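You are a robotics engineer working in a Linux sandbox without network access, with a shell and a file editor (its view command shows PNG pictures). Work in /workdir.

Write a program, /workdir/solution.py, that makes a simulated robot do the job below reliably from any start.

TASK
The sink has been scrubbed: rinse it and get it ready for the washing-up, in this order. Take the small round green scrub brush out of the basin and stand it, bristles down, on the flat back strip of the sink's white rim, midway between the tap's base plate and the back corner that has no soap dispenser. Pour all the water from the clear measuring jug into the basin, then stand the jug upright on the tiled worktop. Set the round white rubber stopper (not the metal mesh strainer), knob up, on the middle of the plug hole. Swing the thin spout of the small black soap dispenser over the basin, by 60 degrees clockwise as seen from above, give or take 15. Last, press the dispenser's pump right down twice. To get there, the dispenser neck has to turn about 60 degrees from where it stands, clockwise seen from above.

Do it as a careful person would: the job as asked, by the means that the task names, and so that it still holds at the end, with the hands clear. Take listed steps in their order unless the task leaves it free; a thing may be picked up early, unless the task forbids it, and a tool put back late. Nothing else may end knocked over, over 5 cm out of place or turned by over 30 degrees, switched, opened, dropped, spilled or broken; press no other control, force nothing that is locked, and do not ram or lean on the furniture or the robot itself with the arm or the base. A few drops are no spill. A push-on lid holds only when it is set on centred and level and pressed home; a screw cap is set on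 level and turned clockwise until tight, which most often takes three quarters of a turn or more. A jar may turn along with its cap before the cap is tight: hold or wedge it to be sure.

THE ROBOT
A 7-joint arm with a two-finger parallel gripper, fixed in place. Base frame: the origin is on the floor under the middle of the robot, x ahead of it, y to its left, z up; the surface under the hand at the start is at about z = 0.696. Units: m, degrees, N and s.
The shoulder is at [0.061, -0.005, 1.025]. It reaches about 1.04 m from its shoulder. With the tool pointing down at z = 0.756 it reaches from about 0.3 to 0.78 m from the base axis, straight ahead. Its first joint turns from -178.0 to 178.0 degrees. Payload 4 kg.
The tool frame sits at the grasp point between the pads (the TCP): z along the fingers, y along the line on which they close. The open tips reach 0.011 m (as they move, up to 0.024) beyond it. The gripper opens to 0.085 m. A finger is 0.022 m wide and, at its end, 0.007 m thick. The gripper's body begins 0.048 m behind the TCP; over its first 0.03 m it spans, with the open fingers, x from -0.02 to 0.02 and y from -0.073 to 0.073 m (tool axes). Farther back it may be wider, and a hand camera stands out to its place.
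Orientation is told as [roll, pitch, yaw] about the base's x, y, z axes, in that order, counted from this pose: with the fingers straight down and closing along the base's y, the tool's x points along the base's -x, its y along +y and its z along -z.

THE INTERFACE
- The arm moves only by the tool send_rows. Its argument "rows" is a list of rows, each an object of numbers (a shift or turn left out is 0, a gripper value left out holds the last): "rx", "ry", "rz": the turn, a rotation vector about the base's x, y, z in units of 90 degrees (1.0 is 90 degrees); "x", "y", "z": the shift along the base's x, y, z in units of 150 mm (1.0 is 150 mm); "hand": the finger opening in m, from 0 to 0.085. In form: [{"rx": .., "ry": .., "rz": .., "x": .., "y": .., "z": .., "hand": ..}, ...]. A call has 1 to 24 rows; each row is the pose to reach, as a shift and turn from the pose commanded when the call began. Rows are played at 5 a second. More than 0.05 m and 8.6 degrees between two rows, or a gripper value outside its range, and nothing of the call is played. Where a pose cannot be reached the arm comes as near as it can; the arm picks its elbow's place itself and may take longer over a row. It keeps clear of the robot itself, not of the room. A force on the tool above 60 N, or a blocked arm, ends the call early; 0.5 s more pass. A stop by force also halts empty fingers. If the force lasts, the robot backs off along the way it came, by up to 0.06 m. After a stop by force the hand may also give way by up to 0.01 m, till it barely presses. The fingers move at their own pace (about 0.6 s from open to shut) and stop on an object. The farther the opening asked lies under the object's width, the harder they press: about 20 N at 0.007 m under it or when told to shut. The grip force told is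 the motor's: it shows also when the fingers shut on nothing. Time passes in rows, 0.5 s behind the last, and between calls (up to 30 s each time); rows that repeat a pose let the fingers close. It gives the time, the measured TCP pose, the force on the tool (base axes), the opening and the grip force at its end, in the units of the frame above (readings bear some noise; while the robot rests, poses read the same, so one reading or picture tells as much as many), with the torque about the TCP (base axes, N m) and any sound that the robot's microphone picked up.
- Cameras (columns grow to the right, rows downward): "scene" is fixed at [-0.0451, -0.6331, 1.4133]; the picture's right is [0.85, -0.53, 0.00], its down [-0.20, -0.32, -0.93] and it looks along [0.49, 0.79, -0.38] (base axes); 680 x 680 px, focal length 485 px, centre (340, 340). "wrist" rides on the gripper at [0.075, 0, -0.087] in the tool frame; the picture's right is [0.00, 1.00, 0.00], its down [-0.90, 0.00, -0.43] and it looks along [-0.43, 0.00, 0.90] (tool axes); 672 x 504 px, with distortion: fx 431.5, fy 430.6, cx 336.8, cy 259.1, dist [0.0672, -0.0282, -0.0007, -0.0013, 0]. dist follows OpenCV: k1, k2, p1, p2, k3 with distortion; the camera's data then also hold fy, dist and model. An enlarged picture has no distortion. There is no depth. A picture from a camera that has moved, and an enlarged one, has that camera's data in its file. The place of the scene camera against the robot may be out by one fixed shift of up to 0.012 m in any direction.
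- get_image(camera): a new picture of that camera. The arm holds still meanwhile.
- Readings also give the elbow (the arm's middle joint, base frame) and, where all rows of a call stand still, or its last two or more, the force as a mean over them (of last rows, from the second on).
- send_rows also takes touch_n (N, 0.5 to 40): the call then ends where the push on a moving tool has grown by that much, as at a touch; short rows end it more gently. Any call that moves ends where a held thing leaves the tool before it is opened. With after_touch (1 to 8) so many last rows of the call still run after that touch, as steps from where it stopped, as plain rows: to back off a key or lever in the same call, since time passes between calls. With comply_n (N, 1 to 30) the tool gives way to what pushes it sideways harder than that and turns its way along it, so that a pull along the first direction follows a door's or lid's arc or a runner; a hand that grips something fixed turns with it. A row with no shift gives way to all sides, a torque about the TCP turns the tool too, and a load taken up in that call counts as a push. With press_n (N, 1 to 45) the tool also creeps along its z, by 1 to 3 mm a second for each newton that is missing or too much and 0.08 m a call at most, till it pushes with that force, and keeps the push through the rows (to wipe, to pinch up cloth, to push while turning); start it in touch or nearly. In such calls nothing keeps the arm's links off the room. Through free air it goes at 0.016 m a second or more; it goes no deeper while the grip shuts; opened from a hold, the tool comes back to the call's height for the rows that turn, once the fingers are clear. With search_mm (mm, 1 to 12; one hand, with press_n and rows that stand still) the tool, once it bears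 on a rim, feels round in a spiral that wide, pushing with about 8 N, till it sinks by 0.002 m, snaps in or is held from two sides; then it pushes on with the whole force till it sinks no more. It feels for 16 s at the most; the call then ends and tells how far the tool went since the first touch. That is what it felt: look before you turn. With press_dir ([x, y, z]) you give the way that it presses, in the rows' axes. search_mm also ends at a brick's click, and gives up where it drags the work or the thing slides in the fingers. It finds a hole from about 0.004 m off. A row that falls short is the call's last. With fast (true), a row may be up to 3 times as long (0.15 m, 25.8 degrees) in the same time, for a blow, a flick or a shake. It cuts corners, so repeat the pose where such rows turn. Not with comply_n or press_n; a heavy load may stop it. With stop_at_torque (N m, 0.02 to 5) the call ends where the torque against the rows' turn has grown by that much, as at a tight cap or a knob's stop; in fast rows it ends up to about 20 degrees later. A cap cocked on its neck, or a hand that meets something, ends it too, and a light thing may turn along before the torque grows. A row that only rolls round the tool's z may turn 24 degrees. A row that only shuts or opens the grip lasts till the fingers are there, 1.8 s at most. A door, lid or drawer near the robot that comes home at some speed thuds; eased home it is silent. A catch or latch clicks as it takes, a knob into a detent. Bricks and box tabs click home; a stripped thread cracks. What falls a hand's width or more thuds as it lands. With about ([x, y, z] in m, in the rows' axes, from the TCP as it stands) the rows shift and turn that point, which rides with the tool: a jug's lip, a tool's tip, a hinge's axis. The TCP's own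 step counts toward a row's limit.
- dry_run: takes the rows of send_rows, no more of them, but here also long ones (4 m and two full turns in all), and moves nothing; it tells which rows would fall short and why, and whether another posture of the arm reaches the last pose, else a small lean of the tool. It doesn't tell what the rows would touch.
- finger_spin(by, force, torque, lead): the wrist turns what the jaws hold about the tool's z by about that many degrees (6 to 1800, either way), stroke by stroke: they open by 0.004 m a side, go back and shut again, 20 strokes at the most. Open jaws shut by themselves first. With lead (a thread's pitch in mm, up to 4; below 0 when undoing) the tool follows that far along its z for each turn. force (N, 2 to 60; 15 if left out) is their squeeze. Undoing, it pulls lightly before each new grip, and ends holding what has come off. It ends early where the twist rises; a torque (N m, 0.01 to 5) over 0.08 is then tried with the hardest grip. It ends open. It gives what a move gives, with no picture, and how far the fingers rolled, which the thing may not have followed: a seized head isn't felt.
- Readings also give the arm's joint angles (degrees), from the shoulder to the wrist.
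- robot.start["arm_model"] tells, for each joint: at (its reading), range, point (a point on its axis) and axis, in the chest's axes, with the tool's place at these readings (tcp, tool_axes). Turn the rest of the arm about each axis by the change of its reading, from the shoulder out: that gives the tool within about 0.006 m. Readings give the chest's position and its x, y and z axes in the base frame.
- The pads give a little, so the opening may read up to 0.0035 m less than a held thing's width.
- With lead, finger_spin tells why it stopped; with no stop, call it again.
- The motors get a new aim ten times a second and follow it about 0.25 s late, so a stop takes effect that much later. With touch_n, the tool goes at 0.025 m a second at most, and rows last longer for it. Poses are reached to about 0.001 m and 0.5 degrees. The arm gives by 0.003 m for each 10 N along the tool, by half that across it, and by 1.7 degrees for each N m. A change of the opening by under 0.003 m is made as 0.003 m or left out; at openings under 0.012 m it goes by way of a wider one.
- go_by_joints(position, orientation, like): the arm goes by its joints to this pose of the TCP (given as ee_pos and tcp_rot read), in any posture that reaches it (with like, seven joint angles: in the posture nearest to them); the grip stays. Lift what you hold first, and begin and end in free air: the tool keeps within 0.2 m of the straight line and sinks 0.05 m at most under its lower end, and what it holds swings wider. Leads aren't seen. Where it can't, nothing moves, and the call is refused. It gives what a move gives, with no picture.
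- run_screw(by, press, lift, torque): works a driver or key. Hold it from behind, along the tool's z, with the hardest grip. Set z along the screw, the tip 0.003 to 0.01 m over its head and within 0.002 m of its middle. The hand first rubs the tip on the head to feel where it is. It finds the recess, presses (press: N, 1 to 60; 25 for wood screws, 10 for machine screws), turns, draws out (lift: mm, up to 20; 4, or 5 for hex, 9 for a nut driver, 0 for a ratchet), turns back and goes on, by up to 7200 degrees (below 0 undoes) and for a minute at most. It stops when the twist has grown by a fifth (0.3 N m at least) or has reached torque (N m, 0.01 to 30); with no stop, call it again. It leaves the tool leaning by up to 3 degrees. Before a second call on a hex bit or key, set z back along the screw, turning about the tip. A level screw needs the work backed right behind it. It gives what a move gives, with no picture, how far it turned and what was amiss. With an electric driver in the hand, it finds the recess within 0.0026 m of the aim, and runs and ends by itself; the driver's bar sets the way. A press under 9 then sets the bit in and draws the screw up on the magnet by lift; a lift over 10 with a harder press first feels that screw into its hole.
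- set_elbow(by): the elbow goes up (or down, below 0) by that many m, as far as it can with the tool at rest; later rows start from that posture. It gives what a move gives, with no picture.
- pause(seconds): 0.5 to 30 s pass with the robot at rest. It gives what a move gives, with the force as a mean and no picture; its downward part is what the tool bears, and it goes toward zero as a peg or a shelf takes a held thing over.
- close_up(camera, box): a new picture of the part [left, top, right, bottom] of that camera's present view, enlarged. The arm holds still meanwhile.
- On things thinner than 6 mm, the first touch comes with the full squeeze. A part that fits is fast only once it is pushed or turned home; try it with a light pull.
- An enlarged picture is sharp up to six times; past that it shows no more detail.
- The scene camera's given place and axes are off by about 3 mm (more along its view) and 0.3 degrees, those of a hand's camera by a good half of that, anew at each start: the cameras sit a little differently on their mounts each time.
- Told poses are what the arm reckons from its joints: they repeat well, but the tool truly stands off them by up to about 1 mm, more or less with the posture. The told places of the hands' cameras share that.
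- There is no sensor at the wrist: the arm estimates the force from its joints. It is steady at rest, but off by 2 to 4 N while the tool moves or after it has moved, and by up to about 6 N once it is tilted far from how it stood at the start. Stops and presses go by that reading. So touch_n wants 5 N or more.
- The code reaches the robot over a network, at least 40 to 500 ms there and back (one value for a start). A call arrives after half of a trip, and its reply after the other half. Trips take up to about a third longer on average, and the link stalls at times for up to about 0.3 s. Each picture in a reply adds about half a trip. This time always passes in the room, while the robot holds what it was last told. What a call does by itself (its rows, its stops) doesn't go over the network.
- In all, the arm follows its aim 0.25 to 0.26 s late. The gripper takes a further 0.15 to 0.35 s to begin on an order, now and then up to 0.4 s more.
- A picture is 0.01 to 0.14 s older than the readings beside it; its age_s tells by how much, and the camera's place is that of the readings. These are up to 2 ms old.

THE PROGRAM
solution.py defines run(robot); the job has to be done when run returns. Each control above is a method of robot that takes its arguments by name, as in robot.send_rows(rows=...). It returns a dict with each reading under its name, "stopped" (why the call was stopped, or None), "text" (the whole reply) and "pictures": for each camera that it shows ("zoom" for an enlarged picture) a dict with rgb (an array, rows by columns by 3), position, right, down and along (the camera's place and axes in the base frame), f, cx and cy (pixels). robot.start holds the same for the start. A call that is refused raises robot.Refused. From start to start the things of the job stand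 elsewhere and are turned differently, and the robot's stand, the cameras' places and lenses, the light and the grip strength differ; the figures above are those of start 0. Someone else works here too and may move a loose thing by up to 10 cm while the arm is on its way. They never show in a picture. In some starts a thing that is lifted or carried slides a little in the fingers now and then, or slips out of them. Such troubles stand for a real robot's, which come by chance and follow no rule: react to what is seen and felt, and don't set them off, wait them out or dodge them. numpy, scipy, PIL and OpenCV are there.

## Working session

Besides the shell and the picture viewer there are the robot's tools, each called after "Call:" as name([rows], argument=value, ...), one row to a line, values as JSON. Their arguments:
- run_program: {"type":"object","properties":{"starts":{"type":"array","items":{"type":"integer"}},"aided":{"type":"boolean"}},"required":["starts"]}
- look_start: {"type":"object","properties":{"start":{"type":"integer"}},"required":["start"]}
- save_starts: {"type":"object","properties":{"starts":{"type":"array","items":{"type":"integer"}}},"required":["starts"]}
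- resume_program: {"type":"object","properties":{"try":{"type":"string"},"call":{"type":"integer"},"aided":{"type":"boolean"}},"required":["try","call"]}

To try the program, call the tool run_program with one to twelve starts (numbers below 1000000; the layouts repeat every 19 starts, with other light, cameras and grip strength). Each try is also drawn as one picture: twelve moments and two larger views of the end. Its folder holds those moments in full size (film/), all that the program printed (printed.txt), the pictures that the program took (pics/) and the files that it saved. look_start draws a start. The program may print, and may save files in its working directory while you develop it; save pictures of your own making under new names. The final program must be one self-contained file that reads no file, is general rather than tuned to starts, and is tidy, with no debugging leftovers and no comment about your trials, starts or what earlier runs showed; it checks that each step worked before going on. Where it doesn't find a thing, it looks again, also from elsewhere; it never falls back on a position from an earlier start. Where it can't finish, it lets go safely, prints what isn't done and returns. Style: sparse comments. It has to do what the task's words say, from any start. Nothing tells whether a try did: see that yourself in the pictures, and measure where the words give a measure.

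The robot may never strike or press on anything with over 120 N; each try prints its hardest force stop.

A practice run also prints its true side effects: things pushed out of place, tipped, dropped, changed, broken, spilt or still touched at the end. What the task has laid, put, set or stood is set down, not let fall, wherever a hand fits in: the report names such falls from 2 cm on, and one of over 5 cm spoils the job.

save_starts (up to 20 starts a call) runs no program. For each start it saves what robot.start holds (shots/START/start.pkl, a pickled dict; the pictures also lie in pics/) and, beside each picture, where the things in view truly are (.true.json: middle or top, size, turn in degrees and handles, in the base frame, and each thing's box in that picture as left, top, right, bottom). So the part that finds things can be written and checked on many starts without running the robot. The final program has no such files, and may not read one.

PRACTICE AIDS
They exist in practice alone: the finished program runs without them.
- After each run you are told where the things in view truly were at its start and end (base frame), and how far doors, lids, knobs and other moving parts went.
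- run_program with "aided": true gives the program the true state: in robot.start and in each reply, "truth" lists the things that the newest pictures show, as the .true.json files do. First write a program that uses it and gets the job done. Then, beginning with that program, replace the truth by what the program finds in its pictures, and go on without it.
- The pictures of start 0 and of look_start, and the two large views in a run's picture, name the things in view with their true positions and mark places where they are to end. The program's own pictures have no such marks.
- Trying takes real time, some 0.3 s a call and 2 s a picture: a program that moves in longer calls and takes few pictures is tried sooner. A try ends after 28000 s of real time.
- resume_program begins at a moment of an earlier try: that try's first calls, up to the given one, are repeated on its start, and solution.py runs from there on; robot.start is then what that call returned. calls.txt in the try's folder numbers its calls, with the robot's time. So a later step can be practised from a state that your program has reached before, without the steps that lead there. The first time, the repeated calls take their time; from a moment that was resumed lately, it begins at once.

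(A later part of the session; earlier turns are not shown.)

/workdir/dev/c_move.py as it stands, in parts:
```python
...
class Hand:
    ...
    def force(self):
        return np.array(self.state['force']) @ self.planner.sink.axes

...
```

```bash
cd /workdir && cat > pr.sh <<'EOF'
#!/bin/bash
# compact log: pr.sh run_dir
grep -v -E "hop off|^shot" $1/printed.txt | sed -E "s/ T \[[^]]*\]//; s/\['mean force[^']*'\]//; s/ +/ /g" | cut -c1-${2:-170}
EOF
chmod +x pr.sh; d=$(ls -d runs/* | tail -1); ./pr.sh $d | sed -n '/##### brush/,$p' | sed -E 's/ z \[[^]]*\]//' | head -150; grep "hop off" $d/printed.txt | tr -d '[].' | awk '{m=0; for(i=3;i<=NF;i++){v=$i<0?-$i:$i; if(v>m)m=v}; printf "%d ", m}'
```

```text
##### brush
choice (np.int64(5), array([ -57., 39., 20., 65., -15., 74., -153.]), np.float64(0.35), np.float64(0.04), 20)
 t 11.6 [0.0034 0.1527 1.3375] q [ -22 14 30 43 -11 98 -125] F [ 0.6 1.7 -0.9] gap 0.0852 0.1 
 t 13.7 [-0.0251 -0.1234 1.4213] q [ -46 14 43 34 -13 94 -129] F [ 2.1 1.1 -1.1] gap 0.0852 0.1 
 t 15.9 [ 0.0591 -0.1076 0.9775] q [ -57 39 21 65 -16 74 -153] F [ 1.1 -0.5 1. ] gap 0.0852 0.0 
choice (np.int64(35), array([ -56., 45., 20., 98., -50., 19., -133.]), np.float64(1.76), np.float64(0.017), 20)
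 t 18.5 [ 0.0697 -0.102 0.9614] q [ -57 39 20 68 -18 70 -152] F [ 1.2 -0.2 0.8] gap 0.0852 0.0 
 t 20.3 [ 0.1036 -0.0927 0.9051] q [ -56 41 23 79 -32 52 -143] F [ 1.6 1.7 -0.1] gap 0.0852 0.0 
 t 21.6 [ 0.1097 -0.0951 0.8813] q [ -56 42 21 83 -35 44 -141] F [-0.3 1. -0.1] gap 0.0852 0.1 
 t 23.7 [ 0.0788 -0.1259 0.7997] q [ -56 45 20 98 -51 19 -132] F [1.8 1.3 0.7] gap 0.0852 0.0 
 t 28.2 [ 0.1131 -0.1382 0.7229] q [ -59 56 15 91 -56 15 -128] F [1.1 1.3 1.4] gap 0.0852 0.1 
 t 30.2 [ 0.1128 -0.138 0.7237] q [ -59 56 15 91 -56 15 -128] F [1.1 1.3 1.9] gap 0.0629 36.8 
 t 35.7 [0.1493 0.2209 0.9744] q [ -36 36 11 75 -28 52 -127] F [1.1 1.5 0.1] gap 0.0629 36.2 
 t 37.1 [0.2486 0.2434 0.9715] q [ -36 51 13 46 -28 65 -135] F [ 0.1 1.6 -1.8] gap 0.0629 36.9 
 t 38.7 [0.2489 0.2438 0.9568] q [ -36 52 13 48 -28 63 -134] F [2.3 1. 0.3] gap 0.0629 36.4 
 t 41.8 [0.2487 0.2442 0.9427] q [ -36 52 13 50 -28 61 -133] F [2.8 1.8 1.2] gap 0.0629 36.5 stopped in row 12: the force on the tool changed by as m
bore 0.0006999999999999229
 t 43.3 [0.2487 0.2442 0.9426] q [ -36 52 13 50 -28 61 -133] F [3. 1.8 0.8] gap 0.0852 0.0 
 t 44.5 [0.2216 0.2202 1.0185] q [ -38 46 14 49 -28 69 -133] F [ 1.3 1.8 -0.2] gap 0.0847 0.1 
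brush at [0.2496 0.244 0.915 ] [0.249 0.244 0.942]
##### jug
choice (np.int64(1), array([-36., 10., -54., 57., -4., 95., 49.]), np.float64(0.72), np.float64(0.045), 20)
 t 50.5 [0.0108 0.427 1.1926] q [-36 28 -18 53 -17 82 -41] F [ 1.7 0.7 -1. ] gap 0.0847 0.0 
 t 56.0 [-0.2843 0.4883 1.3023] q [-32 10 -49 56 -5 96 50] F [ 1.2 0.5 -0.3] gap 0.0852 0.1 
choice (np.int64(3), array([-34., 11., -76., 69., 21., 93., 69.]), np.float64(0.19), np.float64(0.045), 20)
 t 58.5 [-0.3299 0.4863 1.2399] q [-33 10 -74 70 19 92 70] F [1.8 0.9 1. ] gap 0.0852 0.0 
choice (np.int64(1), array([ -67., 43., -103., 73., 15., 89., 80.]), np.float64(0.25), np.float64(0.045), 20)
 t 60.7 [-0.2691 0.4701 1.2014] q [-50 26 -87 71 16 90 76] F [-1.1 1.7 0.7] gap 0.0852 0.1 
 t 62.5 [-0.212 0.4186 1.2103] q [ -68 42 -102 73 14 88 81] F [0.5 1.1 0. ] gap 0.0852 0.0 
pour plan 0.42771339416503906 Choice(index=np.int64(0), posture=array([ 0.0886, 0.5746, -0.3743, 0.9374, 0.2448, 1.5844, -0.5266]), cost=np.float64(1.6694747296943315), c
 [ 0.5995, -0.7986, 0.0525],
 [ 0.0872, 0. , -0.9962]])) (array([-0.03 , 0.1773]), np.float64(23.0), 0.99)
 t 66.0 [-0.2169 0.5223 1.1405] q [-37 38 -71 63 13 89 42] F [ 0.1 -1. 0.7] gap 0.0852 0.0 
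 t 69.0 [-0.2493 0.6071 1.1163] q [ -7 36 -46 54 16 91 0] F [ 0.8 -0.8 1.9] gap 0.0852 0.1 
 t 70.3 [-0.2408 0.6061 1.1103] q [ -3 34 -38 54 15 90 -8] F [-0.1 1.1 0.8] gap 0.0852 0.1 
 t 71.5 [-0.2312 0.6031 1.1054] q [ -1 34 -35 54 16 91 -16] F [0.3 0.7 0.7] gap 0.0852 0.1 
 t 73.1 [-0.2044 0.5892 1.1002] q [ 4 33 -22 54 14 91 -31] F [-0.6 1.4 -0.5] gap 0.0852 0.2 
 t 75.2 [-0.2048 0.5897 1.0721] q [ 4 33 -22 59 14 86 -31] F [0.8 0.2 2. ] gap 0.0847 0.1 
 t 78.2 [-0.2042 0.5894 1.0218] q [ 3 34 -22 67 15 77 -32] F [0.6 1.3 2.6] gap 0.0847 0.0 
 t 80.4 [-0.2046 0.5897 1.0225] q [ 3 34 -22 67 15 77 -32] F [0.9 1.3 5. ] gap 0.0221 36.8 
 t 82.2 [-0.2046 0.5894 1.0824] q [ 4 33 -22 58 14 87 -31] F [ 1.3 1.8 -4.6] gap 0.0221 36.5 
 t 87.8 [0.051 0.3164 1.0817] q [-36 37 -24 50 12 91 33] F [-0.4 2.5 -3.2] gap 0.0209 36.5 
 t 89.5 [0.0509 0.3168 1.0816] q [-36 37 -24 50 12 91 33] F [ 0.1 2.3 -4.2] gap 0.0209 37.1 
 t 92.4 [0.0404 0.2991 1.1431] q [-76 21 -45 86 -24 52 63] F [ 0.7 2.7 -1.6] gap 0.0209 37.0 
 t 97.9 [0.0077 0.2413 1.1357] q [-113 42 -74 112 -60 35 118] F [ 2.1 2.9 -1.6] gap 0.0209 36.9 
 t 99.7 [-0.0037 0.223 1.1443] q [-117 51 -78 116 -65 33 128] F [ 3.7 3.9 -1.8] gap 0.0209 36.8 
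 t 103.9 [-0.0482 0.1461 1.1492] q [-123 85 -79 121 -65 43 154] F [ 1.3 3.8 -4. ] gap 0.0209 36.8 
 t 107.6 [-0.0483 0.1463 1.1493] q [-123 85 -79 121 -65 43 154] F [ 1.2 3.6 -4.1] gap 0.0209 36.6 
 t 113.7 [0.0514 0.3178 1.1149] q [-49 29 -32 63 2 75 38] F [ 0.8 0.2 -0.7] gap 0.0209 37.0 
 t 115.1 [0.0505 0.3169 1.0817] q [-36 38 -25 49 12 91 32] F [ 0.7 1.1 -0.7] gap 0.0209 36.6 
 t 116.8 [0.0507 0.3171 1.0821] q [-36 38 -25 49 12 91 32] F [ 0.5 0.6 -0.7] gap 0.0209 36.6 
 t 121.8 [-0.2046 0.5894 1.0819] q [ 5 33 -21 58 14 87 -30] F [ 0.4 0.8 -2.3] gap 0.0209 37.1 
 t 123.5 [-0.2044 0.589 1.0763] q [ 5 33 -21 59 14 86 -30] F [ 0.3 0.3 -0.1] gap 0.0209 36.5 stopped in row 2: the force on the tool changed by as muc
bore 0.054300000000000015
 t 125.4 [-0.2047 0.5894 1.0763] q [ 5 33 -21 59 14 86 -30] F [ 0.4 0.3 -0.4] gap 0.0852 0.0 
 t 126.4 [-0.2053 0.5899 1.0996] q [ 5 33 -21 54 14 90 -30] F [ 0.2 2.6 -0.8] gap 0.0852 0.0 
 t 127.5 [-0.2053 0.5897 1.0998] q [ 5 33 -21 54 14 90 -30] F [ 0.6 2.7 -0.5] gap 0.0852 0.0 
choice (np.int64(0), array([ 51., -16., 21., 92., 12., 74., -12.]), np.float64(0.44), np.float64(0.045), 20)
##### stopper
choice (np.int64(2), array([ -2., 16., 0., 74., 16., 70., -61.]), np.float64(0.25), np.float64(0.045), 20)
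 t 133.6 [-0.0436 0.4159 1.1466] q [ -3 16 -1 74 16 70 -61] F [-1.1 2.9 -0.8] gap 0.0852 0.1 
choice (np.int64(42), array([-19., 37., 0., 61., -7., 72., 36.]), np.float64(1.0), np.float64(0.032), 20)
 t 139.0 [0.0007 0.4199 1.0799] q [-11 26 0 68 5 71 -13] F [-0.9 1.2 2.1] gap 0.0852 0.0 
 t 142.3 [0.0482 0.4142 1.0163] q [-20 37 -2 61 -6 72 35] F [-1.1 1. 0.9] gap 0.0852 0.0 
 t 147.2 [0.0574 0.4291 0.9331] q [-19 42 -2 67 -6 61 35] F [-0.1 -0.2 2.2] gap 0.0605 0.1 
 t 149.2 [0.0576 0.4297 0.9355] q [-19 42 -2 67 -6 61 35] F [-0.6 0.1 4.5] gap 0.0228 36.6 
 t 150.3 [0.0566 0.429 0.9856] q [-19 40 -2 61 -6 69 34] F [ 1.7 2.1 -2.7] gap 0.0228 36.4 
 t 156.1 [ 0. -0.0004 0.7611] q [-46 43 16 109 -28 20 17] F [-0. 1.4 -1.3] gap 0.0228 36.6 
 t 157.8 [ 0.0002 -0.0001 0.7409] q [-48 45 14 109 -28 16 18] F [1. 1. 0.2] gap 0.0228 36.4 
 t 160.4 [ 0.0002 -0.0001 0.7287] q [-48 47 13 109 -29 15 18] F [0.4 0.8 1.6] gap 0.0228 36.7 stopped in row 10: the force on the tool changed by as 
bore 0.0027000000000000357
 t 161.9 [ 0.0002 -0.0001 0.7286] q [-48 47 13 109 -29 15 18] F [ 1.1 0.8 -0.4] gap 0.06 0.2 
 t 163.3 [-0.0139 0.0052 0.7951] q [-44 38 19 110 -25 24 15] F [ 1.1 0.2 -1.5] gap 0.06 0.1 
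 t 165.0 [-0.014 0.0047 0.7947] q [-44 38 19 110 -25 24 15] F [ 1.2 0.2 -1.4] gap 0.0852 0.0 
stopper at [ 0.0007 -0.0007 0.696 ]
##### spout
choice (np.int64(0), array([-65., 39., 19., 46., -20., 73., 19.]), np.float64(0.3), np.float64(0.045), 20)
 t 167.0 [-0.0194 0.0182 0.7772] q [-53 41 13 106 -32 32 12] F [ 0.8 -0.8 1.5] gap 0.0852 0.2 
 t 168.1 [-0.0173 0.0175 0.7819] q [-55 41 12 104 -33 36 12] F [-0.2 0.8 1. ] gap 0.0852 0.1 
 t 169.1 [-0.0134 0.0041 0.7999] q [-59 40 11 103 -34 39 13] F [ 1.5 2.2 -1.1] gap 0.0852 0.1 
 t 170.5 [ 0.031 -0.0512 0.8676] q [-66 38 11 91 -33 50 17] F [ 0.8 2.1 -0.5] gap 0.0852 0.1 
 t 172.4 [ 0.1105 -0.1245 0.9765] q [-65 38 14 69 -25 61 17] F [ 0.2 2.3 -0.8] gap 0.0852 0.1 
 t 174.3 [ 0.1485 -0.1827 1.1049] q [-65 39 17 46 -18 73 18] F [ 0.4 1.1 -0.9] gap 0.0852 0.1 
choice (np.int64(4), array([-64., 39., 19., 46., -20., 72., -95.]), np.float64(0.25), np.float64(0.045), 20)
 t 178.6 [ 0.1525 -0.1807 1.1068] q [-64 39 19 46 -20 72 -38] F [ 1.4 2.1 -0.2] gap 0.0852 0.0 
 t 182.3 [ 0.1563 -0.179 1.108 ] q [-63 39 21 46 -22 72 -94] F [ 0.6 1.2 -0.5] gap 0.0852 0.0 
choice (np.int64(21), array([ -74., 54., 16., 34., -36., 66., -138.]), np.float64(1.1), np.float64(0.045), 20)
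 t 186.2 [ 0.2333 -0.2452 1.0342] q [ -73 54 19 34 -38 66 -137] F [1.3 1.7 0.7] gap 0.0852 0.0 
 t 187.9 [ 0.2332 -0.2451 1.0346] q [ -73 54 19 34 -38 66 -137] F [1.3 1.7 0.7] gap 0.0 26.5 
 t 191.2 [ 0.2331 -0.2456 0.9743] q [ -73 54 15 44 -37 57 -133] F [2.1 2.1 1.2] gap 0.0 26.7 
 t 196.7 [ 0.1891 -0.2141 0.9747] q [ -72 45 13 62 -38 48 -127] F [ 2.1 0.1 -0.5] gap 0.0 26.8 
 t 198.8 [ 0.1826 -0.201 0.9741] q [ -71 44 13 66 -38 46 -126] F [ 1.6 -0.1 0.8] gap 0.0 27.3 
 t 200.3 [ 0.1827 -0.2124 1.0344] q [ -71 42 16 57 -36 56 -131] F [ 0.8 2.3 -1.7] gap 0.0 26.5 
 t 202.2 [ 0.183 -0.2123 1.0343] q [ -71 42 16 57 -36 56 -131] F [ 0.8 2.4 -1.3] gap 0.0852 0.1 
choice (np.int64(0), array([-65., 39., 19., 46., -20., 73., 19.]), np.float64(0.44), np.float64(0.045), 20)
 t 207.1 [ 0.1688 -0.1933 1.0681] q [-68 41 17 51 -28 65 -56] F [2.3 1.6 0.6] gap 0.0852 0.1 
 t 211.7 [ 0.1482 -0.1827 1.1051] q [-66 39 17 46 -18 73 18] F [ 1.1 1.3 -1.5] gap 0.0852 0.1 
spout (array([ 0.2369, -0.1874, 0.979 ]), 201.6) {'name': 'dispenser neck', 'centre': [0.363, -0.726, 0.942], 'moves': 'turns', 'axis': [0.0, 0.0, 1.0], 'pivot': [0.363, 
##### press
choice (np.int64(28), array([-66., 49., 17., 37., -24., 67., 22.]), np.float64(1.13), np.float64(0.039), 20)
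 t 213.4 [ 0.233 -0.1863 1.0554] q [-66 49 14 36 -21 67 21] F [ 0.1 1.2 -0.5] gap 0.0852 0.0 
 t 215.7 [ 0.2329 -0.1869 1.0554] q [-66 49 14 37 -21 67 21] F [ 0.3 1.7 -1. ] gap 0.0 29.6 
 t 217.0 [ 0.233 -0.1869 1.0135] q [-65 49 15 44 -24 60 24] F [1.3 2.6 0. ] gap 0.0 29.6 
 t 218.2 [ 0.2333 -0.1865 1.0093] q [-65 49 15 45 -24 59 24] F [1.1 2.7 0.9] gap 0.0 30.3 
 t 219.3 [ 0.2332 -0.1867 1.007 ] q [-65 50 15 45 -24 58 24] F [0.8 1.8 1. ] gap 0.0 29.8 
 t 220.3 [ 0.233 -0.1866 1.0057] q [-65 50 15 46 -24 58 25] F [1.1 1.3 1.1] gap 0.0 29.5 
 t 221.4 [ 0.2333 -0.1869 1.0045] q [-65 49 15 46 -24 58 25] F [0.8 1.8 3.1] gap 0.0 27.1 
 t 222.5 [ 0.2333 -0.1869 1.003 ] q [-65 50 15 46 -24 58 25] F [0.7 1.8 3.9] gap 0.0 26.7 
 t 223.5 [ 0.2331 -0.1868 1.0022] q [-65 49 15 46 -24 57 25] F [0.3 1.6 4.9] gap 0.0 26.7 
 t 224.6 [ 0.2332 -0.1867 1.0011] q [-65 49 15 47 -24 57 25] F [-0.1 1.5 5.9] gap 0.0 26.9 
 t 225.7 [ 0.233 -0.1867 1. ] q [-65 49 15 47 -24 57 25] F [-0.5 1.8 6.5] gap 0.0 27.5 
 t 226.8 [ 0.2331 -0.1869 0.9989] q [-65 49 15 47 -24 56 25] F [-0.4 2.1 7.7] gap 0.0 26.6 
 t 227.8 [ 0.2331 -0.1869 0.9975] q [-65 49 15 48 -24 56 25] F [-0.6 2.3 8.6] gap 0.0 27.1 
 t 228.9 [ 0.2329 -0.1867 0.9968] q [-65 49 15 48 -24 56 25] F [-0.3 2. 8.8] gap 0.0 27.1 
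 t 230.0 [ 0.233 -0.1867 0.9958] q [-65 49 15 48 -24 56 26] F [-0.5 2.1 9.8] gap 0.0 26.7 
 t 231.1 [ 0.2329 -0.1867 0.9948] q [-65 49 15 48 -24 55 26] F [-0.8 1.6 10.5] gap 0.0 27.3 
 t 232.2 [ 0.2331 -0.1868 0.9936] q [-65 49 15 48 -24 55 26] F [-1.3 1.6 11.4] gap 0.0 27.3 
pump {'name': 'soap pump', 'centre': [0.36, -0.722, 0.95], 'handles': [[0.363, -0.726, 0.968]], 'moves': 'slides', 'axis': [0.0, 0.0, -1.0], 'now': 0.0108, 'shut_open': [
 t 234.7 [ 0.2325 -0.1865 1.0202] q [-65 49 15 44 -23 60 24] F [ 1.1 0.2 -2.3] gap 0.0 29.8 
 t 236.4 [ 0.2326 -0.1865 1.0202] q [-65 49 15 44 -23 60 24] F [ 0.8 0.4 -2.3] gap 0.0 29.9 
 t 237.3 [ 0.2327 -0.1865 1.013 ] q [-65 49 15 45 -23 59 24] F [ 0.9 -0.2 0.4] gap 0.0 29.2 
 t 238.6 [ 0.2329 -0.1865 1.0087] q [-65 49 15 45 -23 59 24] F [ 1. -0.1 0.9] gap 0.0 29.5 
 t 239.6 [ 0.2329 -0.1866 1.0077] q [-65 49 15 46 -23 58 24] F [0.9 0.4 1. ] gap 0.0 30.2 
 t 240.7 [ 0.2327 -0.1866 1.0053] q [-65 49 15 46 -23 58 25] F [1.6 1.2 1.3] gap 0.0 30.0 
 t 242.5 [ 0.2326 -0.1869 1.0037] q [-65 49 15 46 -24 58 25] F [2.3 1.1 4.1] gap 0.0 27.2 
 t 243.6 [ 0.2326 -0.1869 1.0027] q [-65 49 15 46 -24 57 25] F [1.8 1.3 4.5] gap 0.0 27.7 
 t 244.7 [ 0.2326 -0.1868 1.0017] q [-65 49 15 47 -24 57 25] F [1.6 1. 5.3] gap 0.0 26.8 
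 t 245.7 [ 0.2324 -0.1869 1.0006] q [-65 49 15 47 -24 57 25] F [1. 1. 6.5] gap 0.0 26.6 
 t 246.8 [ 0.2328 -0.1868 0.9996] q [-65 49 15 47 -24 56 25] F [0.7 0.7 7.5] gap 0.0 27.3 
 t 247.9 [ 0.2325 -0.1867 0.9987] q [-65 49 15 48 -24 56 25] F [0.5 0.9 8.2] gap 0.0 27.5 
 t 248.9 [ 0.2324 -0.1868 0.9974] q [-65 49 15 48 -24 56 25] F [0.1 0.9 9.6] gap 0.0 27.0 
 t 250.0 [ 0.2326 -0.1868 0.9961] q [-65 49 14 48 -24 56 26] F [-0.5 1.5 10.5] gap 0.0 26.5 
 t 251.1 [ 0.2324 -0.1867 0.9953] q [-65 49 14 48 -24 55 26] F [-1. 1.4 11.1] gap 0.0 27.1 
 t 252.1 [ 0.2323 -0.1867 0.9944] q [-65 49 14 48 -24 55 26] F [-1.3 1.7 11.7] gap 0.0 26.7 
 t 253.2 [ 0.2326 -0.1867 0.9933] q [-65 49 14 49 -24 55 26] F [-1.6 1.7 12.7] gap 0.0 26.7 
pump {'name': 'soap pump', 'centre': [0.36, -0.722, 0.95], 'handles': [[0.363, -0.726, 0.968]], 'moves': 'slides', 'axis': [0.0, 0.0, -1.0], 'now': 0.011, 'shut_open': [0
 t 255.8 [ 0.2321 -0.1871 1.0192] q [-65 49 15 44 -23 60 24] F [ 1.3 1.2 -1.4] gap 0.0 29.8 
 t 257.5 [ 0.2328 -0.186 1.0191] q [-65 49 15 44 -23 60 24] F [ 1.2 0.9 -1.1] gap 0.0 30.3 
 t 259.3 [ 0.2325 -0.1864 1.0556] q [-66 49 15 37 -22 67 22] F [ 1.2 1.2 -0.3] gap 0.0 29.6 
 t 261.2 [ 0.2326 -0.1863 1.0557] q [-66 49 15 37 -22 67 22] F [ 1.3 1.1 -0.3] gap 0.0852 0.0 
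choice (np.int64(1), array([ -8., -41., 28., 110., 22., 70., 25.]), np.float64(0.59), np.float64(0.045), 20)
1 1 4 1 1 1 0 1 2 5 2 1 1 2 1 0 2 1 1 0 2 0 0 0 1 2 2 1 2 3 0 2 3 
```

```bash
cd /workdir && ls && ls dev runs && wc -l dev/*.py
```

```text
__pycache__
all.txt
build.sh
dev
my
pics
pr.sh
runs
shots
solution.py
start0
dev:
a_base.py
b_plan.py
c_move.py
d_aided.py
data.py
dbg.py
e1.py
e2.py
e3.py
e_task.py
kin0.py
lib0.py
m1.py
m2.py
m3.py
m4.py
mont.py
t1.py
t2.py

runs:
002_start12
003_start12
004_start10
005_start11
  112 dev/a_base.py
  265 dev/b_plan.py
  100 dev/c_move.py
   22 dev/d_aided.py
   30 dev/data.py
   24 dev/dbg.py
   15 dev/e1.py
   33 dev/e2.py
   25 dev/e3.py
  351 dev/e_task.py
   14 dev/kin0.py
   58 dev/lib0.py
   32 dev/m1.py
   13 dev/m2.py
   16 dev/m3.py
   18 dev/m4.py
   12 dev/mont.py
    6 dev/t1.py
   12 dev/t2.py
 1158 total
```

```bash
cd /workdir && cat dev/a_base.py dev/b_plan.py
```

```text
"""Rinse the sink and make it ready: brush, jug, stopper, soap dispenser.

Places are in the sink's frame unless said otherwise: the origin lies on the floor
under the plug hole, x points to the wall, y to the left, z up. Units: m, degrees, N.
"""
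from collections import namedtuple

import cv2
import numpy as np
from scipy import ndimage, optimize
from scipy.spatial.transform import Rotation

X, Y, Z = np.eye(3)

# The sink and its fittings.
FLOOR_Z, TOP_Z, RIM_Z = 0.696, 0.903, 0.915
RIM = (-0.243, 0.319, -0.305, 0.342)
BASIN = (-0.178, 0.172, -0.24, 0.272)
TAP = np.array([0.238, 0.019])
PLATE_HALF = (0.034, 0.131)
PUMP = np.array([0.237, -0.188])
PUMP_TOP = 0.98


Choice = namedtuple("Choice", "index posture cost clearance slack")


class Unfinished(Exception):
    """A step cannot be completed."""


# ---------------------------------------------------------------- geometry

def unit(v):
    v = np.asarray(v, float)
    return v / np.linalg.norm(v, axis=-1, keepdims=True)


def turn(axis, degrees):
    return Rotation.from_rotvec(unit(axis) * np.radians(degrees)).as_matrix()


def heading(degrees):
    a = np.radians(degrees)
    return np.stack([np.cos(a), np.sin(a), np.zeros_like(a)], -1)


def bearing(v):
    return float(np.degrees(np.arctan2(v[1], v[0])))


def wrap(degrees):
    return (degrees + 180.0) % 360.0 - 180.0


def at_height(xy, z):
    return np.array([xy[0], xy[1], z], float)


def apart(a, b):
    return float(np.hypot(a[0] - b[0], a[1] - b[1]))


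def hand_axes(toward, lean, flip=False):
    """Tool axes with the fingers leaning from straight down toward a heading.

    The camera rides on the side the fingers point to, or with flip on the other side.
    """
    axes = turn(Z, toward) @ turn(Y, -lean) @ np.diag([1.0, -1.0, -1.0])
    return axes @ turn(Z, 180) if flip else axes


def between(a, b, step=0.03, turn_step=6.0):
    """Poses (position, axes) on the straight way from a to b, a itself left out."""
    swing = Rotation.from_matrix(b[1] @ a[1].T).as_rotvec()
    count = int(np.ceil(max(np.linalg.norm(b[0] - a[0]) / step,
                            np.degrees(np.linalg.norm(swing)) / turn_step, 1e-6)))
    share = np.arange(1, count + 1)[:, None] / count
    return list(zip(a[0] + share * (b[0] - a[0]), Rotation.from_rotvec(share * swing).as_matrix() @ a[1]))


def through(poses, step=0.03, turn_step=6.0):
    way = [poses[0]]
    for a, b in zip(poses, poses[1:]):
        way += between(a, b, step, turn_step)
    return way


def shifted(pose, by):
    return pose[0] + by, pose[1]


def turned(pose, rotation, about):
    return about + rotation @ (pose[0] - about), rotation @ pose[1]


class Frame:
    """The sink's frame as it lies in the robot's base frame."""

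    def __init__(self, x=0.0, y=0.0, yaw=0.0):
        self.origin, self.yaw, self.axes = np.array([x, y, 0.0]), yaw, turn(Z, yaw)

    def to_base(self, points):
        return np.asarray(points, float) @ self.axes.T + self.origin

    def from_base(self, points):
        return (np.asarray(points, float) - self.origin) @ self.axes

    def moved(self, dx, dy, dyaw):
        return Frame(*self.to_base([dx, dy, 0.0])[:2], self.yaw + dyaw)


# ---------------------------------------------------------------- arm and room

def box_distance(points, box):
    box = np.asarray(box, points.dtype)
    over = np.maximum(box[0::2] - points, points - box[1::2])
    outside = np.maximum(over, 0)
    deepest = np.maximum(np.maximum(over[..., 0], over[..., 1]), over[..., 2])
    return np.sqrt(np.einsum('...i,...i', outside, outside)) + np.minimum(deepest, 0)


def rod_distance(points, a, b, radius):
    a, b = np.asarray(a, points.dtype), np.asarray(b, points.dtype)
    along, offset = b - a, points - a
    share = np.clip(np.einsum('...i,...i', offset, along) / np.einsum('...i,...i', along, along), 0, 1)
    offset = offset - share[..., None] * along
    return np.sqrt(np.einsum('...i,...i', offset, offset)) - radius


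class Room:
    """Distances to the space that the arm has to keep out of."""

    CORNER = np.array([-0.9, -0.9, 0.6])
    CELL = 0.0125
    SHAPE = (116, 164, 104)
    BLOCKS = [
        (0.345, 1.0, -2.0, 2.0, 0.0, 3.0),       # wall
        (0.315, 1.0, -2.0, 0.5, 1.27, 1.32),     # window sill
        (-0.39, 1.0, 0.43, 2.0, 0.0, RIM_Z),     # deep part of the worktop
        (-0.16, 0.32, -2.0, -0.45, 0.0, 1.05),   # dish rack
        (0.2, 0.35, 0.46, 0.85, 0.0, 1.2),       # bottles
        (0.06, 0.35, 0.65, 2.0, 0.0, 1.01),      # mug and glass
        (-0.17, 0.1, 0.7, 2.0, 0.0, 0.97),       # strainer and dishes
        (-0.12, 0.2, 0.5, 0.8, 0.0, 0.94),       # sponge and scourers
    ]

    def __init__(self):
        grid = (np.moveaxis(np.indices(self.SHAPE), 0, -1) * self.CELL + self.CORNER).astype(np.float32)
        hollow = np.array(BASIN + (FLOOR_Z, 3.0)) + np.array([1, -1, 1, -1, 1, 0]) * 0.03
        near = np.maximum(box_distance(grid, (-0.3, 1.0, -2.0, 2.0, 0.0, RIM_Z)),
                          0.03 - box_distance(grid, hollow))
        for block in self.BLOCKS:
            near = np.minimum(near, box_distance(grid, block))
        arch = [(TAP[0] - 0.105 + 0.105 * np.cos(a), TAP[1], 1.235 + 0.105 * np.sin(a))
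                for a in np.radians(np.arange(0, 181, 30))]
        line = [at_height(TAP, 1.1)] + arch
        rods = [(a, b, 0.017) for a, b in zip(line, line[1:])]
        rods += [(arch[-1], at_height(arch[-1], 1.165), 0.024),
                 (at_height(TAP, RIM_Z), at_height(TAP, 1.1), 0.033),
                 (at_height(TAP, 1.026), at_height(TAP - (0, 0.07), 1.026), 0.024),
                 (at_height(TAP - (0, 0.075), 1.04), at_height(TAP + (0.065, -0.09), 1.115), 0.014)]
        for rod in rods:
            near = np.minimum(near, rod_distance(grid, *rod))
        self.field = near
        self.things = {}

    def distance(self, points, ignore=()):
        cells = np.moveaxis((points - self.CORNER) / self.CELL, -1, 0)
        near = ndimage.map_coordinates(self.field, cells, order=1, mode='nearest')
        for name, (xy, radius, top) in self.things.items():
            if name not in ignore:
                side = np.hypot(points[..., 0] - xy[0], points[..., 1] - xy[1]) - radius
                above = points[..., 2] - top
                near = np.minimum(near, np.hypot(np.maximum(side, 0), np.maximum(above, 0))
                                  + np.minimum(np.maximum(side, above), 0))
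        return near


class Arm:
    """Kinematics for many postures at once (radians, base frame), with the arm as spheres."""

    HAND = np.array([
        (0, 0.05, -0.035, 0.02), (0, -0.05, -0.035, 0.02), (0, 0.05, -0.065, 0.024),
        (0, -0.05, -0.065, 0.024), (0, 0, -0.085, 0.036), (0, 0, -0.12, 0.045),
        (0, 0, -0.16, 0.043), (0, 0, -0.2, 0.042), (0, 0, -0.24, 0.042), (0, 0, -0.275, 0.048),
        (-0.04, 0, -0.105, 0.03), (0.082, 0, -0.103, 0.027), (0.058, 0.028, -0.158, 0.028),
        (0.058, -0.028, -0.158, 0.028)])
    TIPS = np.array([(0, 0.047, 0, 0.014), (0, -0.047, 0, 0.014), (0, 0, 0.01, 0.014)])
    MAST = ((-0.052, 0.175, 0.7), (-0.052, 0.175, 1.5), 0.03)
    HEAD = (-0.12, 0.05, 0.06, 0.29, 1.44, 1.59)

    def __init__(self, start):
        model, chest = start['arm_model'], np.array(start['chest axes']).T
        self.rest = np.radians(model['at'])
        self.low, self.high = np.radians(model['range']).T
        self.points = np.array(model['point']) @ chest.T + start['chest position']
        self.axes = unit(np.array(model['axis']) @ chest.T)
        self.tcp = chest @ model['tcp'] + start['chest position']
        self.tool = Rotation.from_matrix(chest @ np.array(model['tool_axes']).T).as_matrix()
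        self.skew = np.cross(self.axes[:, None], np.eye(3)[None]).transpose(0, 2, 1)
        self.shoulder = at_height(self.points[0], self.points[1][2])
        elbow, wrist = self.points[3], self.points[5]
        self.upper, self.fore = np.linalg.norm(elbow - self.shoulder), np.linalg.norm(wrist - elbow)
        self.hand_length = np.linalg.norm(self.tcp - wrist)
        self.tool_at_zero = self.forward(np.zeros((1, 7)))[1][0]

    def forward(self, q):
        """Tool position and axes, and each joint's point and axis."""
        angle = (q - self.rest)[..., None, None]
        steps = np.eye(3) + np.sin(angle) * self.skew + (1 - np.cos(angle)) * (self.skew @ self.skew)
        points, axes = np.empty((2, len(q), 7, 3))
        points[:, 0], axes[:, 0], rotation = self.points[0], self.axes[0], steps[:, 0]
        for i in range(1, 7):
            points[:, i] = points[:, i - 1] + rotation @ (self.points[i] - self.points[i - 1])
            axes[:, i] = rotation @ self.axes[i]
            rotation = rotation @ steps[:, i]
        return points[:, 6] + rotation @ (self.tcp - self.points[6]), rotation @ self.tool, points, axes

    def track(self, q, position, rotation, rounds=2):
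        """Least joint motion to nearby poses, as the arm makes it; also the miss that is left."""
        for i in range(rounds + 1):
            p, r, points, axes = self.forward(q)
            miss = np.hstack([position - p, 0.5 * np.cross(r, rotation, axis=1).sum(2)])
            if i == rounds:
                return q, np.linalg.norm(miss, axis=1)
            jacobian = np.concatenate([np.cross(axes, p[:, None] - points), axes], 2)
            square = jacobian.transpose(0, 2, 1) @ jacobian + 2e-5 * np.eye(6)
            q = q + (jacobian @ np.linalg.solve(square, miss[..., None]))[..., 0]

    def postures(self, position, rotation, swivels=np.arange(-84, 85, 14)):
        """Postures for poses, over the elbow's swivel; returns each one's pose index too."""
        index = np.repeat(np.arange(len(position)), len(swivels))
        swivel = np.radians(np.tile(swivels, len(position)))[:, None]
        line = (position - self.hand_length * rotation[:, :, 2] - self.shoulder)[index]
        reach = np.linalg.norm(line, axis=1, keepdims=True)
        along = line / reach
        side = unit(np.cross(Z, along))
        cosine = np.clip((self.upper ** 2 + reach ** 2 - self.fore ** 2) / (2 * self.upper * reach), -1, 0.9999)
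        out = np.cos(swivel) * np.cross(along, side) + np.sin(swivel) * side
        upper = cosine * along + np.sqrt(1 - cosine ** 2) * out
        fore = unit(line - self.upper * upper)
        hinge = unit(np.cross(upper, fore))
        bend = np.arccos(np.clip((upper * fore).sum(1), -1, 1))

        def both(m):
            a, c = np.arctan2(m[:, 1, 2], m[:, 0, 2]), np.arctan2(m[:, 2, 1], -m[:, 2, 0])
            b = np.arccos(np.clip(m[:, 2, 2], -1, 1))
            return np.stack([a, b, c], 1), np.stack([a + np.pi, -b, c + np.pi], 1)

        upper_axes = np.stack([np.cross(hinge, upper), hinge, upper], 2)
        fore_axes = np.stack([np.cross(hinge, fore), hinge, fore], 2)
        rest = fore_axes.transpose(0, 2, 1) @ rotation[index] @ self.tool_at_zero.T
        q = np.vstack([np.column_stack([s * (1, 1, -1), bend, w * (-1, 1, -1)])
                       for s in both(upper_axes) for w in both(rest)])
        q, index = (q + np.pi) % (2 * np.pi) - np.pi, np.tile(index, 4)
        keep = (self.slack(q) > -3) & (np.abs(q[:, 0]) < 2.4)
        q, index = q[keep], index[keep]
        q, miss = self.track(q, position[index], rotation[index], 3)
        return q[miss < 1e-3], index[miss < 1e-3]

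    def slack(self, q):
        """Degrees left to the nearest joint limit."""
        return np.degrees(np.minimum(q - self.low, self.high - q).min(1))

    def spheres(self, q, extra):
        """Centres and radii of the arm's spheres, and how clear it is of the robot itself."""
        p, r, points, axes = self.forward(q)
        elbow, wrist = points[:, 3], points[:, 5]
        links = [(self.shoulder + s * (elbow - self.shoulder), 0.07) for s in (0.3, 0.55, 0.8)]
        links += [(elbow + s * axes[:, 3], 0.058) for s in (-0.025, 0.025)]
        links += [(elbow + s * (wrist - elbow), radius) for s, radius in
                  ((0.2, 0.065), (0.38, 0.052), (0.54, 0.045), (0.68, 0.044), (0.84, 0.052))]
        links += [(wrist + s * axes[:, 5], 0.045) for s in (-0.026, 0.026)]
        hand = np.vstack([self.HAND, extra])
        centres = np.concatenate([np.stack([c for c, _ in links], 1),
                                  p[:, None] + hand[:, :3] @ r.transpose(0, 2, 1)], 1)
        radii = np.r_[[radius for _, radius in links], hand[:, 3]]
        own = np.minimum(rod_distance(centres, *self.MAST), box_distance(centres, self.HEAD)) - radii
        outer = centres[:, 10:]
        trunk = np.minimum(rod_distance(outer, at_height(self.shoulder, 0.5), self.shoulder, 0.075),
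                           rod_distance(outer, self.shoulder, elbow[:, None], 0.065)) - radii[10:]
        return centres, radii, np.minimum(own.min(1), trunk.min(1)) + 0.01


NOTHING = np.zeros((0, 4))


class Planner:
    """Picks postures and ways that keep clear of the room and of the joint limits."""

    def __init__(self, start):
        self.arm, self.room, self.sink = Arm(start), Room(), Frame()
        self.random = np.random.default_rng(0)

    def clearance(self, q, extra=NOTHING, ignore=()):
        centres, radii, own = self.arm.spheres(q, extra)
        return np.minimum((self.room.distance(self.sink.from_base(centres), ignore) - radii).min(1), own)

    def pose(self, q):
        p, r, _, _ = self.arm.forward(q[None])
        return self.sink.from_base(p[0]), self.sink.axes.T @ r[0]

    def choose(self, ways, now, costs=None, extra=NOTHING, ignore=(), from_here=False, least=(0.006, 4.0)):
        """The best of these ways (lists of poses) and the posture to begin it in, or None."""
        length = max(map(len, ways))
        padded = [way + way[-1:] * (length - len(way)) for way in ways]
        position = self.sink.to_base([[pose[0] for pose in way] for way in padded])
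        rotation = self.sink.axes @ np.array([[pose[1] for pose in way] for way in padded])
        if from_here:
            first, index = np.tile(now, (len(ways), 1)), np.arange(len(ways))
        else:
            first, index = self.arm.postures(position[:, 0], rotation[:, 0])
        q, clear, slack = first, np.full(len(first), 0.045), np.full(len(first), 20.0)
        for i in range(length):
            before = q
            q, miss = self.arm.track(q, position[index, i], rotation[index, i])
            slack = np.minimum(slack, self.arm.slack(q))
            clear = np.minimum(clear, self.clearance(q, extra, ignore))
            keep = ((miss < 2e-3) & (np.abs(q - before).max(1) < 0.4)
                    & (clear > least[0]) & (slack > least[1]))
            q, first, index, clear, slack = q[keep], first[keep], index[keep], clear[keep], slack[keep]
            if not len(q):
                return None
        cost = 3 * (1 - clear / 0.045) ** 2 + 3 * (1 - slack / 20) ** 2 + 0.12 * np.abs(first - now).sum(1)
        if costs is not None:
            cost = cost + np.asarray(costs)[index]
        best = np.argmin(cost)
        return Choice(index[best], first[best], cost[best], clear[best], slack[best])

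    def route(self, begin, end):
        """Postures from begin to end with free straight joint moves between them, or None."""
        ends = np.array([begin, end])
        room_at_ends = self.clearance(ends, Arm.TIPS) - 0.004

        def free(a, b):
            q = np.linspace(a, b, int(np.abs(b - a).max() / 0.03) + 2)
            away = np.linalg.norm(q[:, None] - ends, axis=2)
            need = np.minimum((room_at_ends + 0.04 * np.maximum(away - 0.15, 0)).min(1), 0.035)
            return (self.clearance(q, Arm.TIPS) > need).all()

        def branch(tree, i):
            return [] if i < 0 else branch(tree, tree[i][1]) + [tree[i][0]]

        def nearest(tree, q):
            return int(np.argmin(np.linalg.norm(np.array([node for node, _ in tree]) - q, axis=1)))

        if free(begin, end):
            return [begin, end]
        low = np.maximum(ends.min(0) - 0.9, self.arm.low + 0.12)
        high = np.minimum(ends.max(0) + 0.9, self.arm.high - 0.12)
        trees, found = ([(begin, -1)], [(end, -1)]), None
        for i in range(5000):
            grown, other = trees[i % 2], trees[1 - i % 2]
            aim = self.random.uniform(low, high)
            parent = nearest(grown, aim)
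            node = grown[parent][0] + unit(aim - grown[parent][0]) * self.random.uniform(0.1, 0.7)
            if self.arm.slack(node[None])[0] > 5 and free(grown[parent][0], node):
                grown.append((node, parent))
                link = nearest(other, node)
                if free(node, other[link][0]):
                    found = (branch(grown, len(grown) - 1) + branch(other, link)[::-1])[::1 - 2 * (i % 2)]
                    break
        if found is None:
            return None
        for _ in range(60):
            i, j = np.sort(self.random.choice(len(found) - 1, 2, replace=False))
            a, b = (found[k] + self.random.random() * (found[k + 1] - found[k]) for k in (i, j))
            if free(a, b):
                found = found[:i + 1] + [a, b] + found[j + 1:]
        route, i = [begin], 0
        while i < len(found) - 1:
            i = next(j for j in range(len(found) - 1, i, -1) if j == i + 1 or free(found[i], found[j]))
            route.append(found[i])
        return route
```

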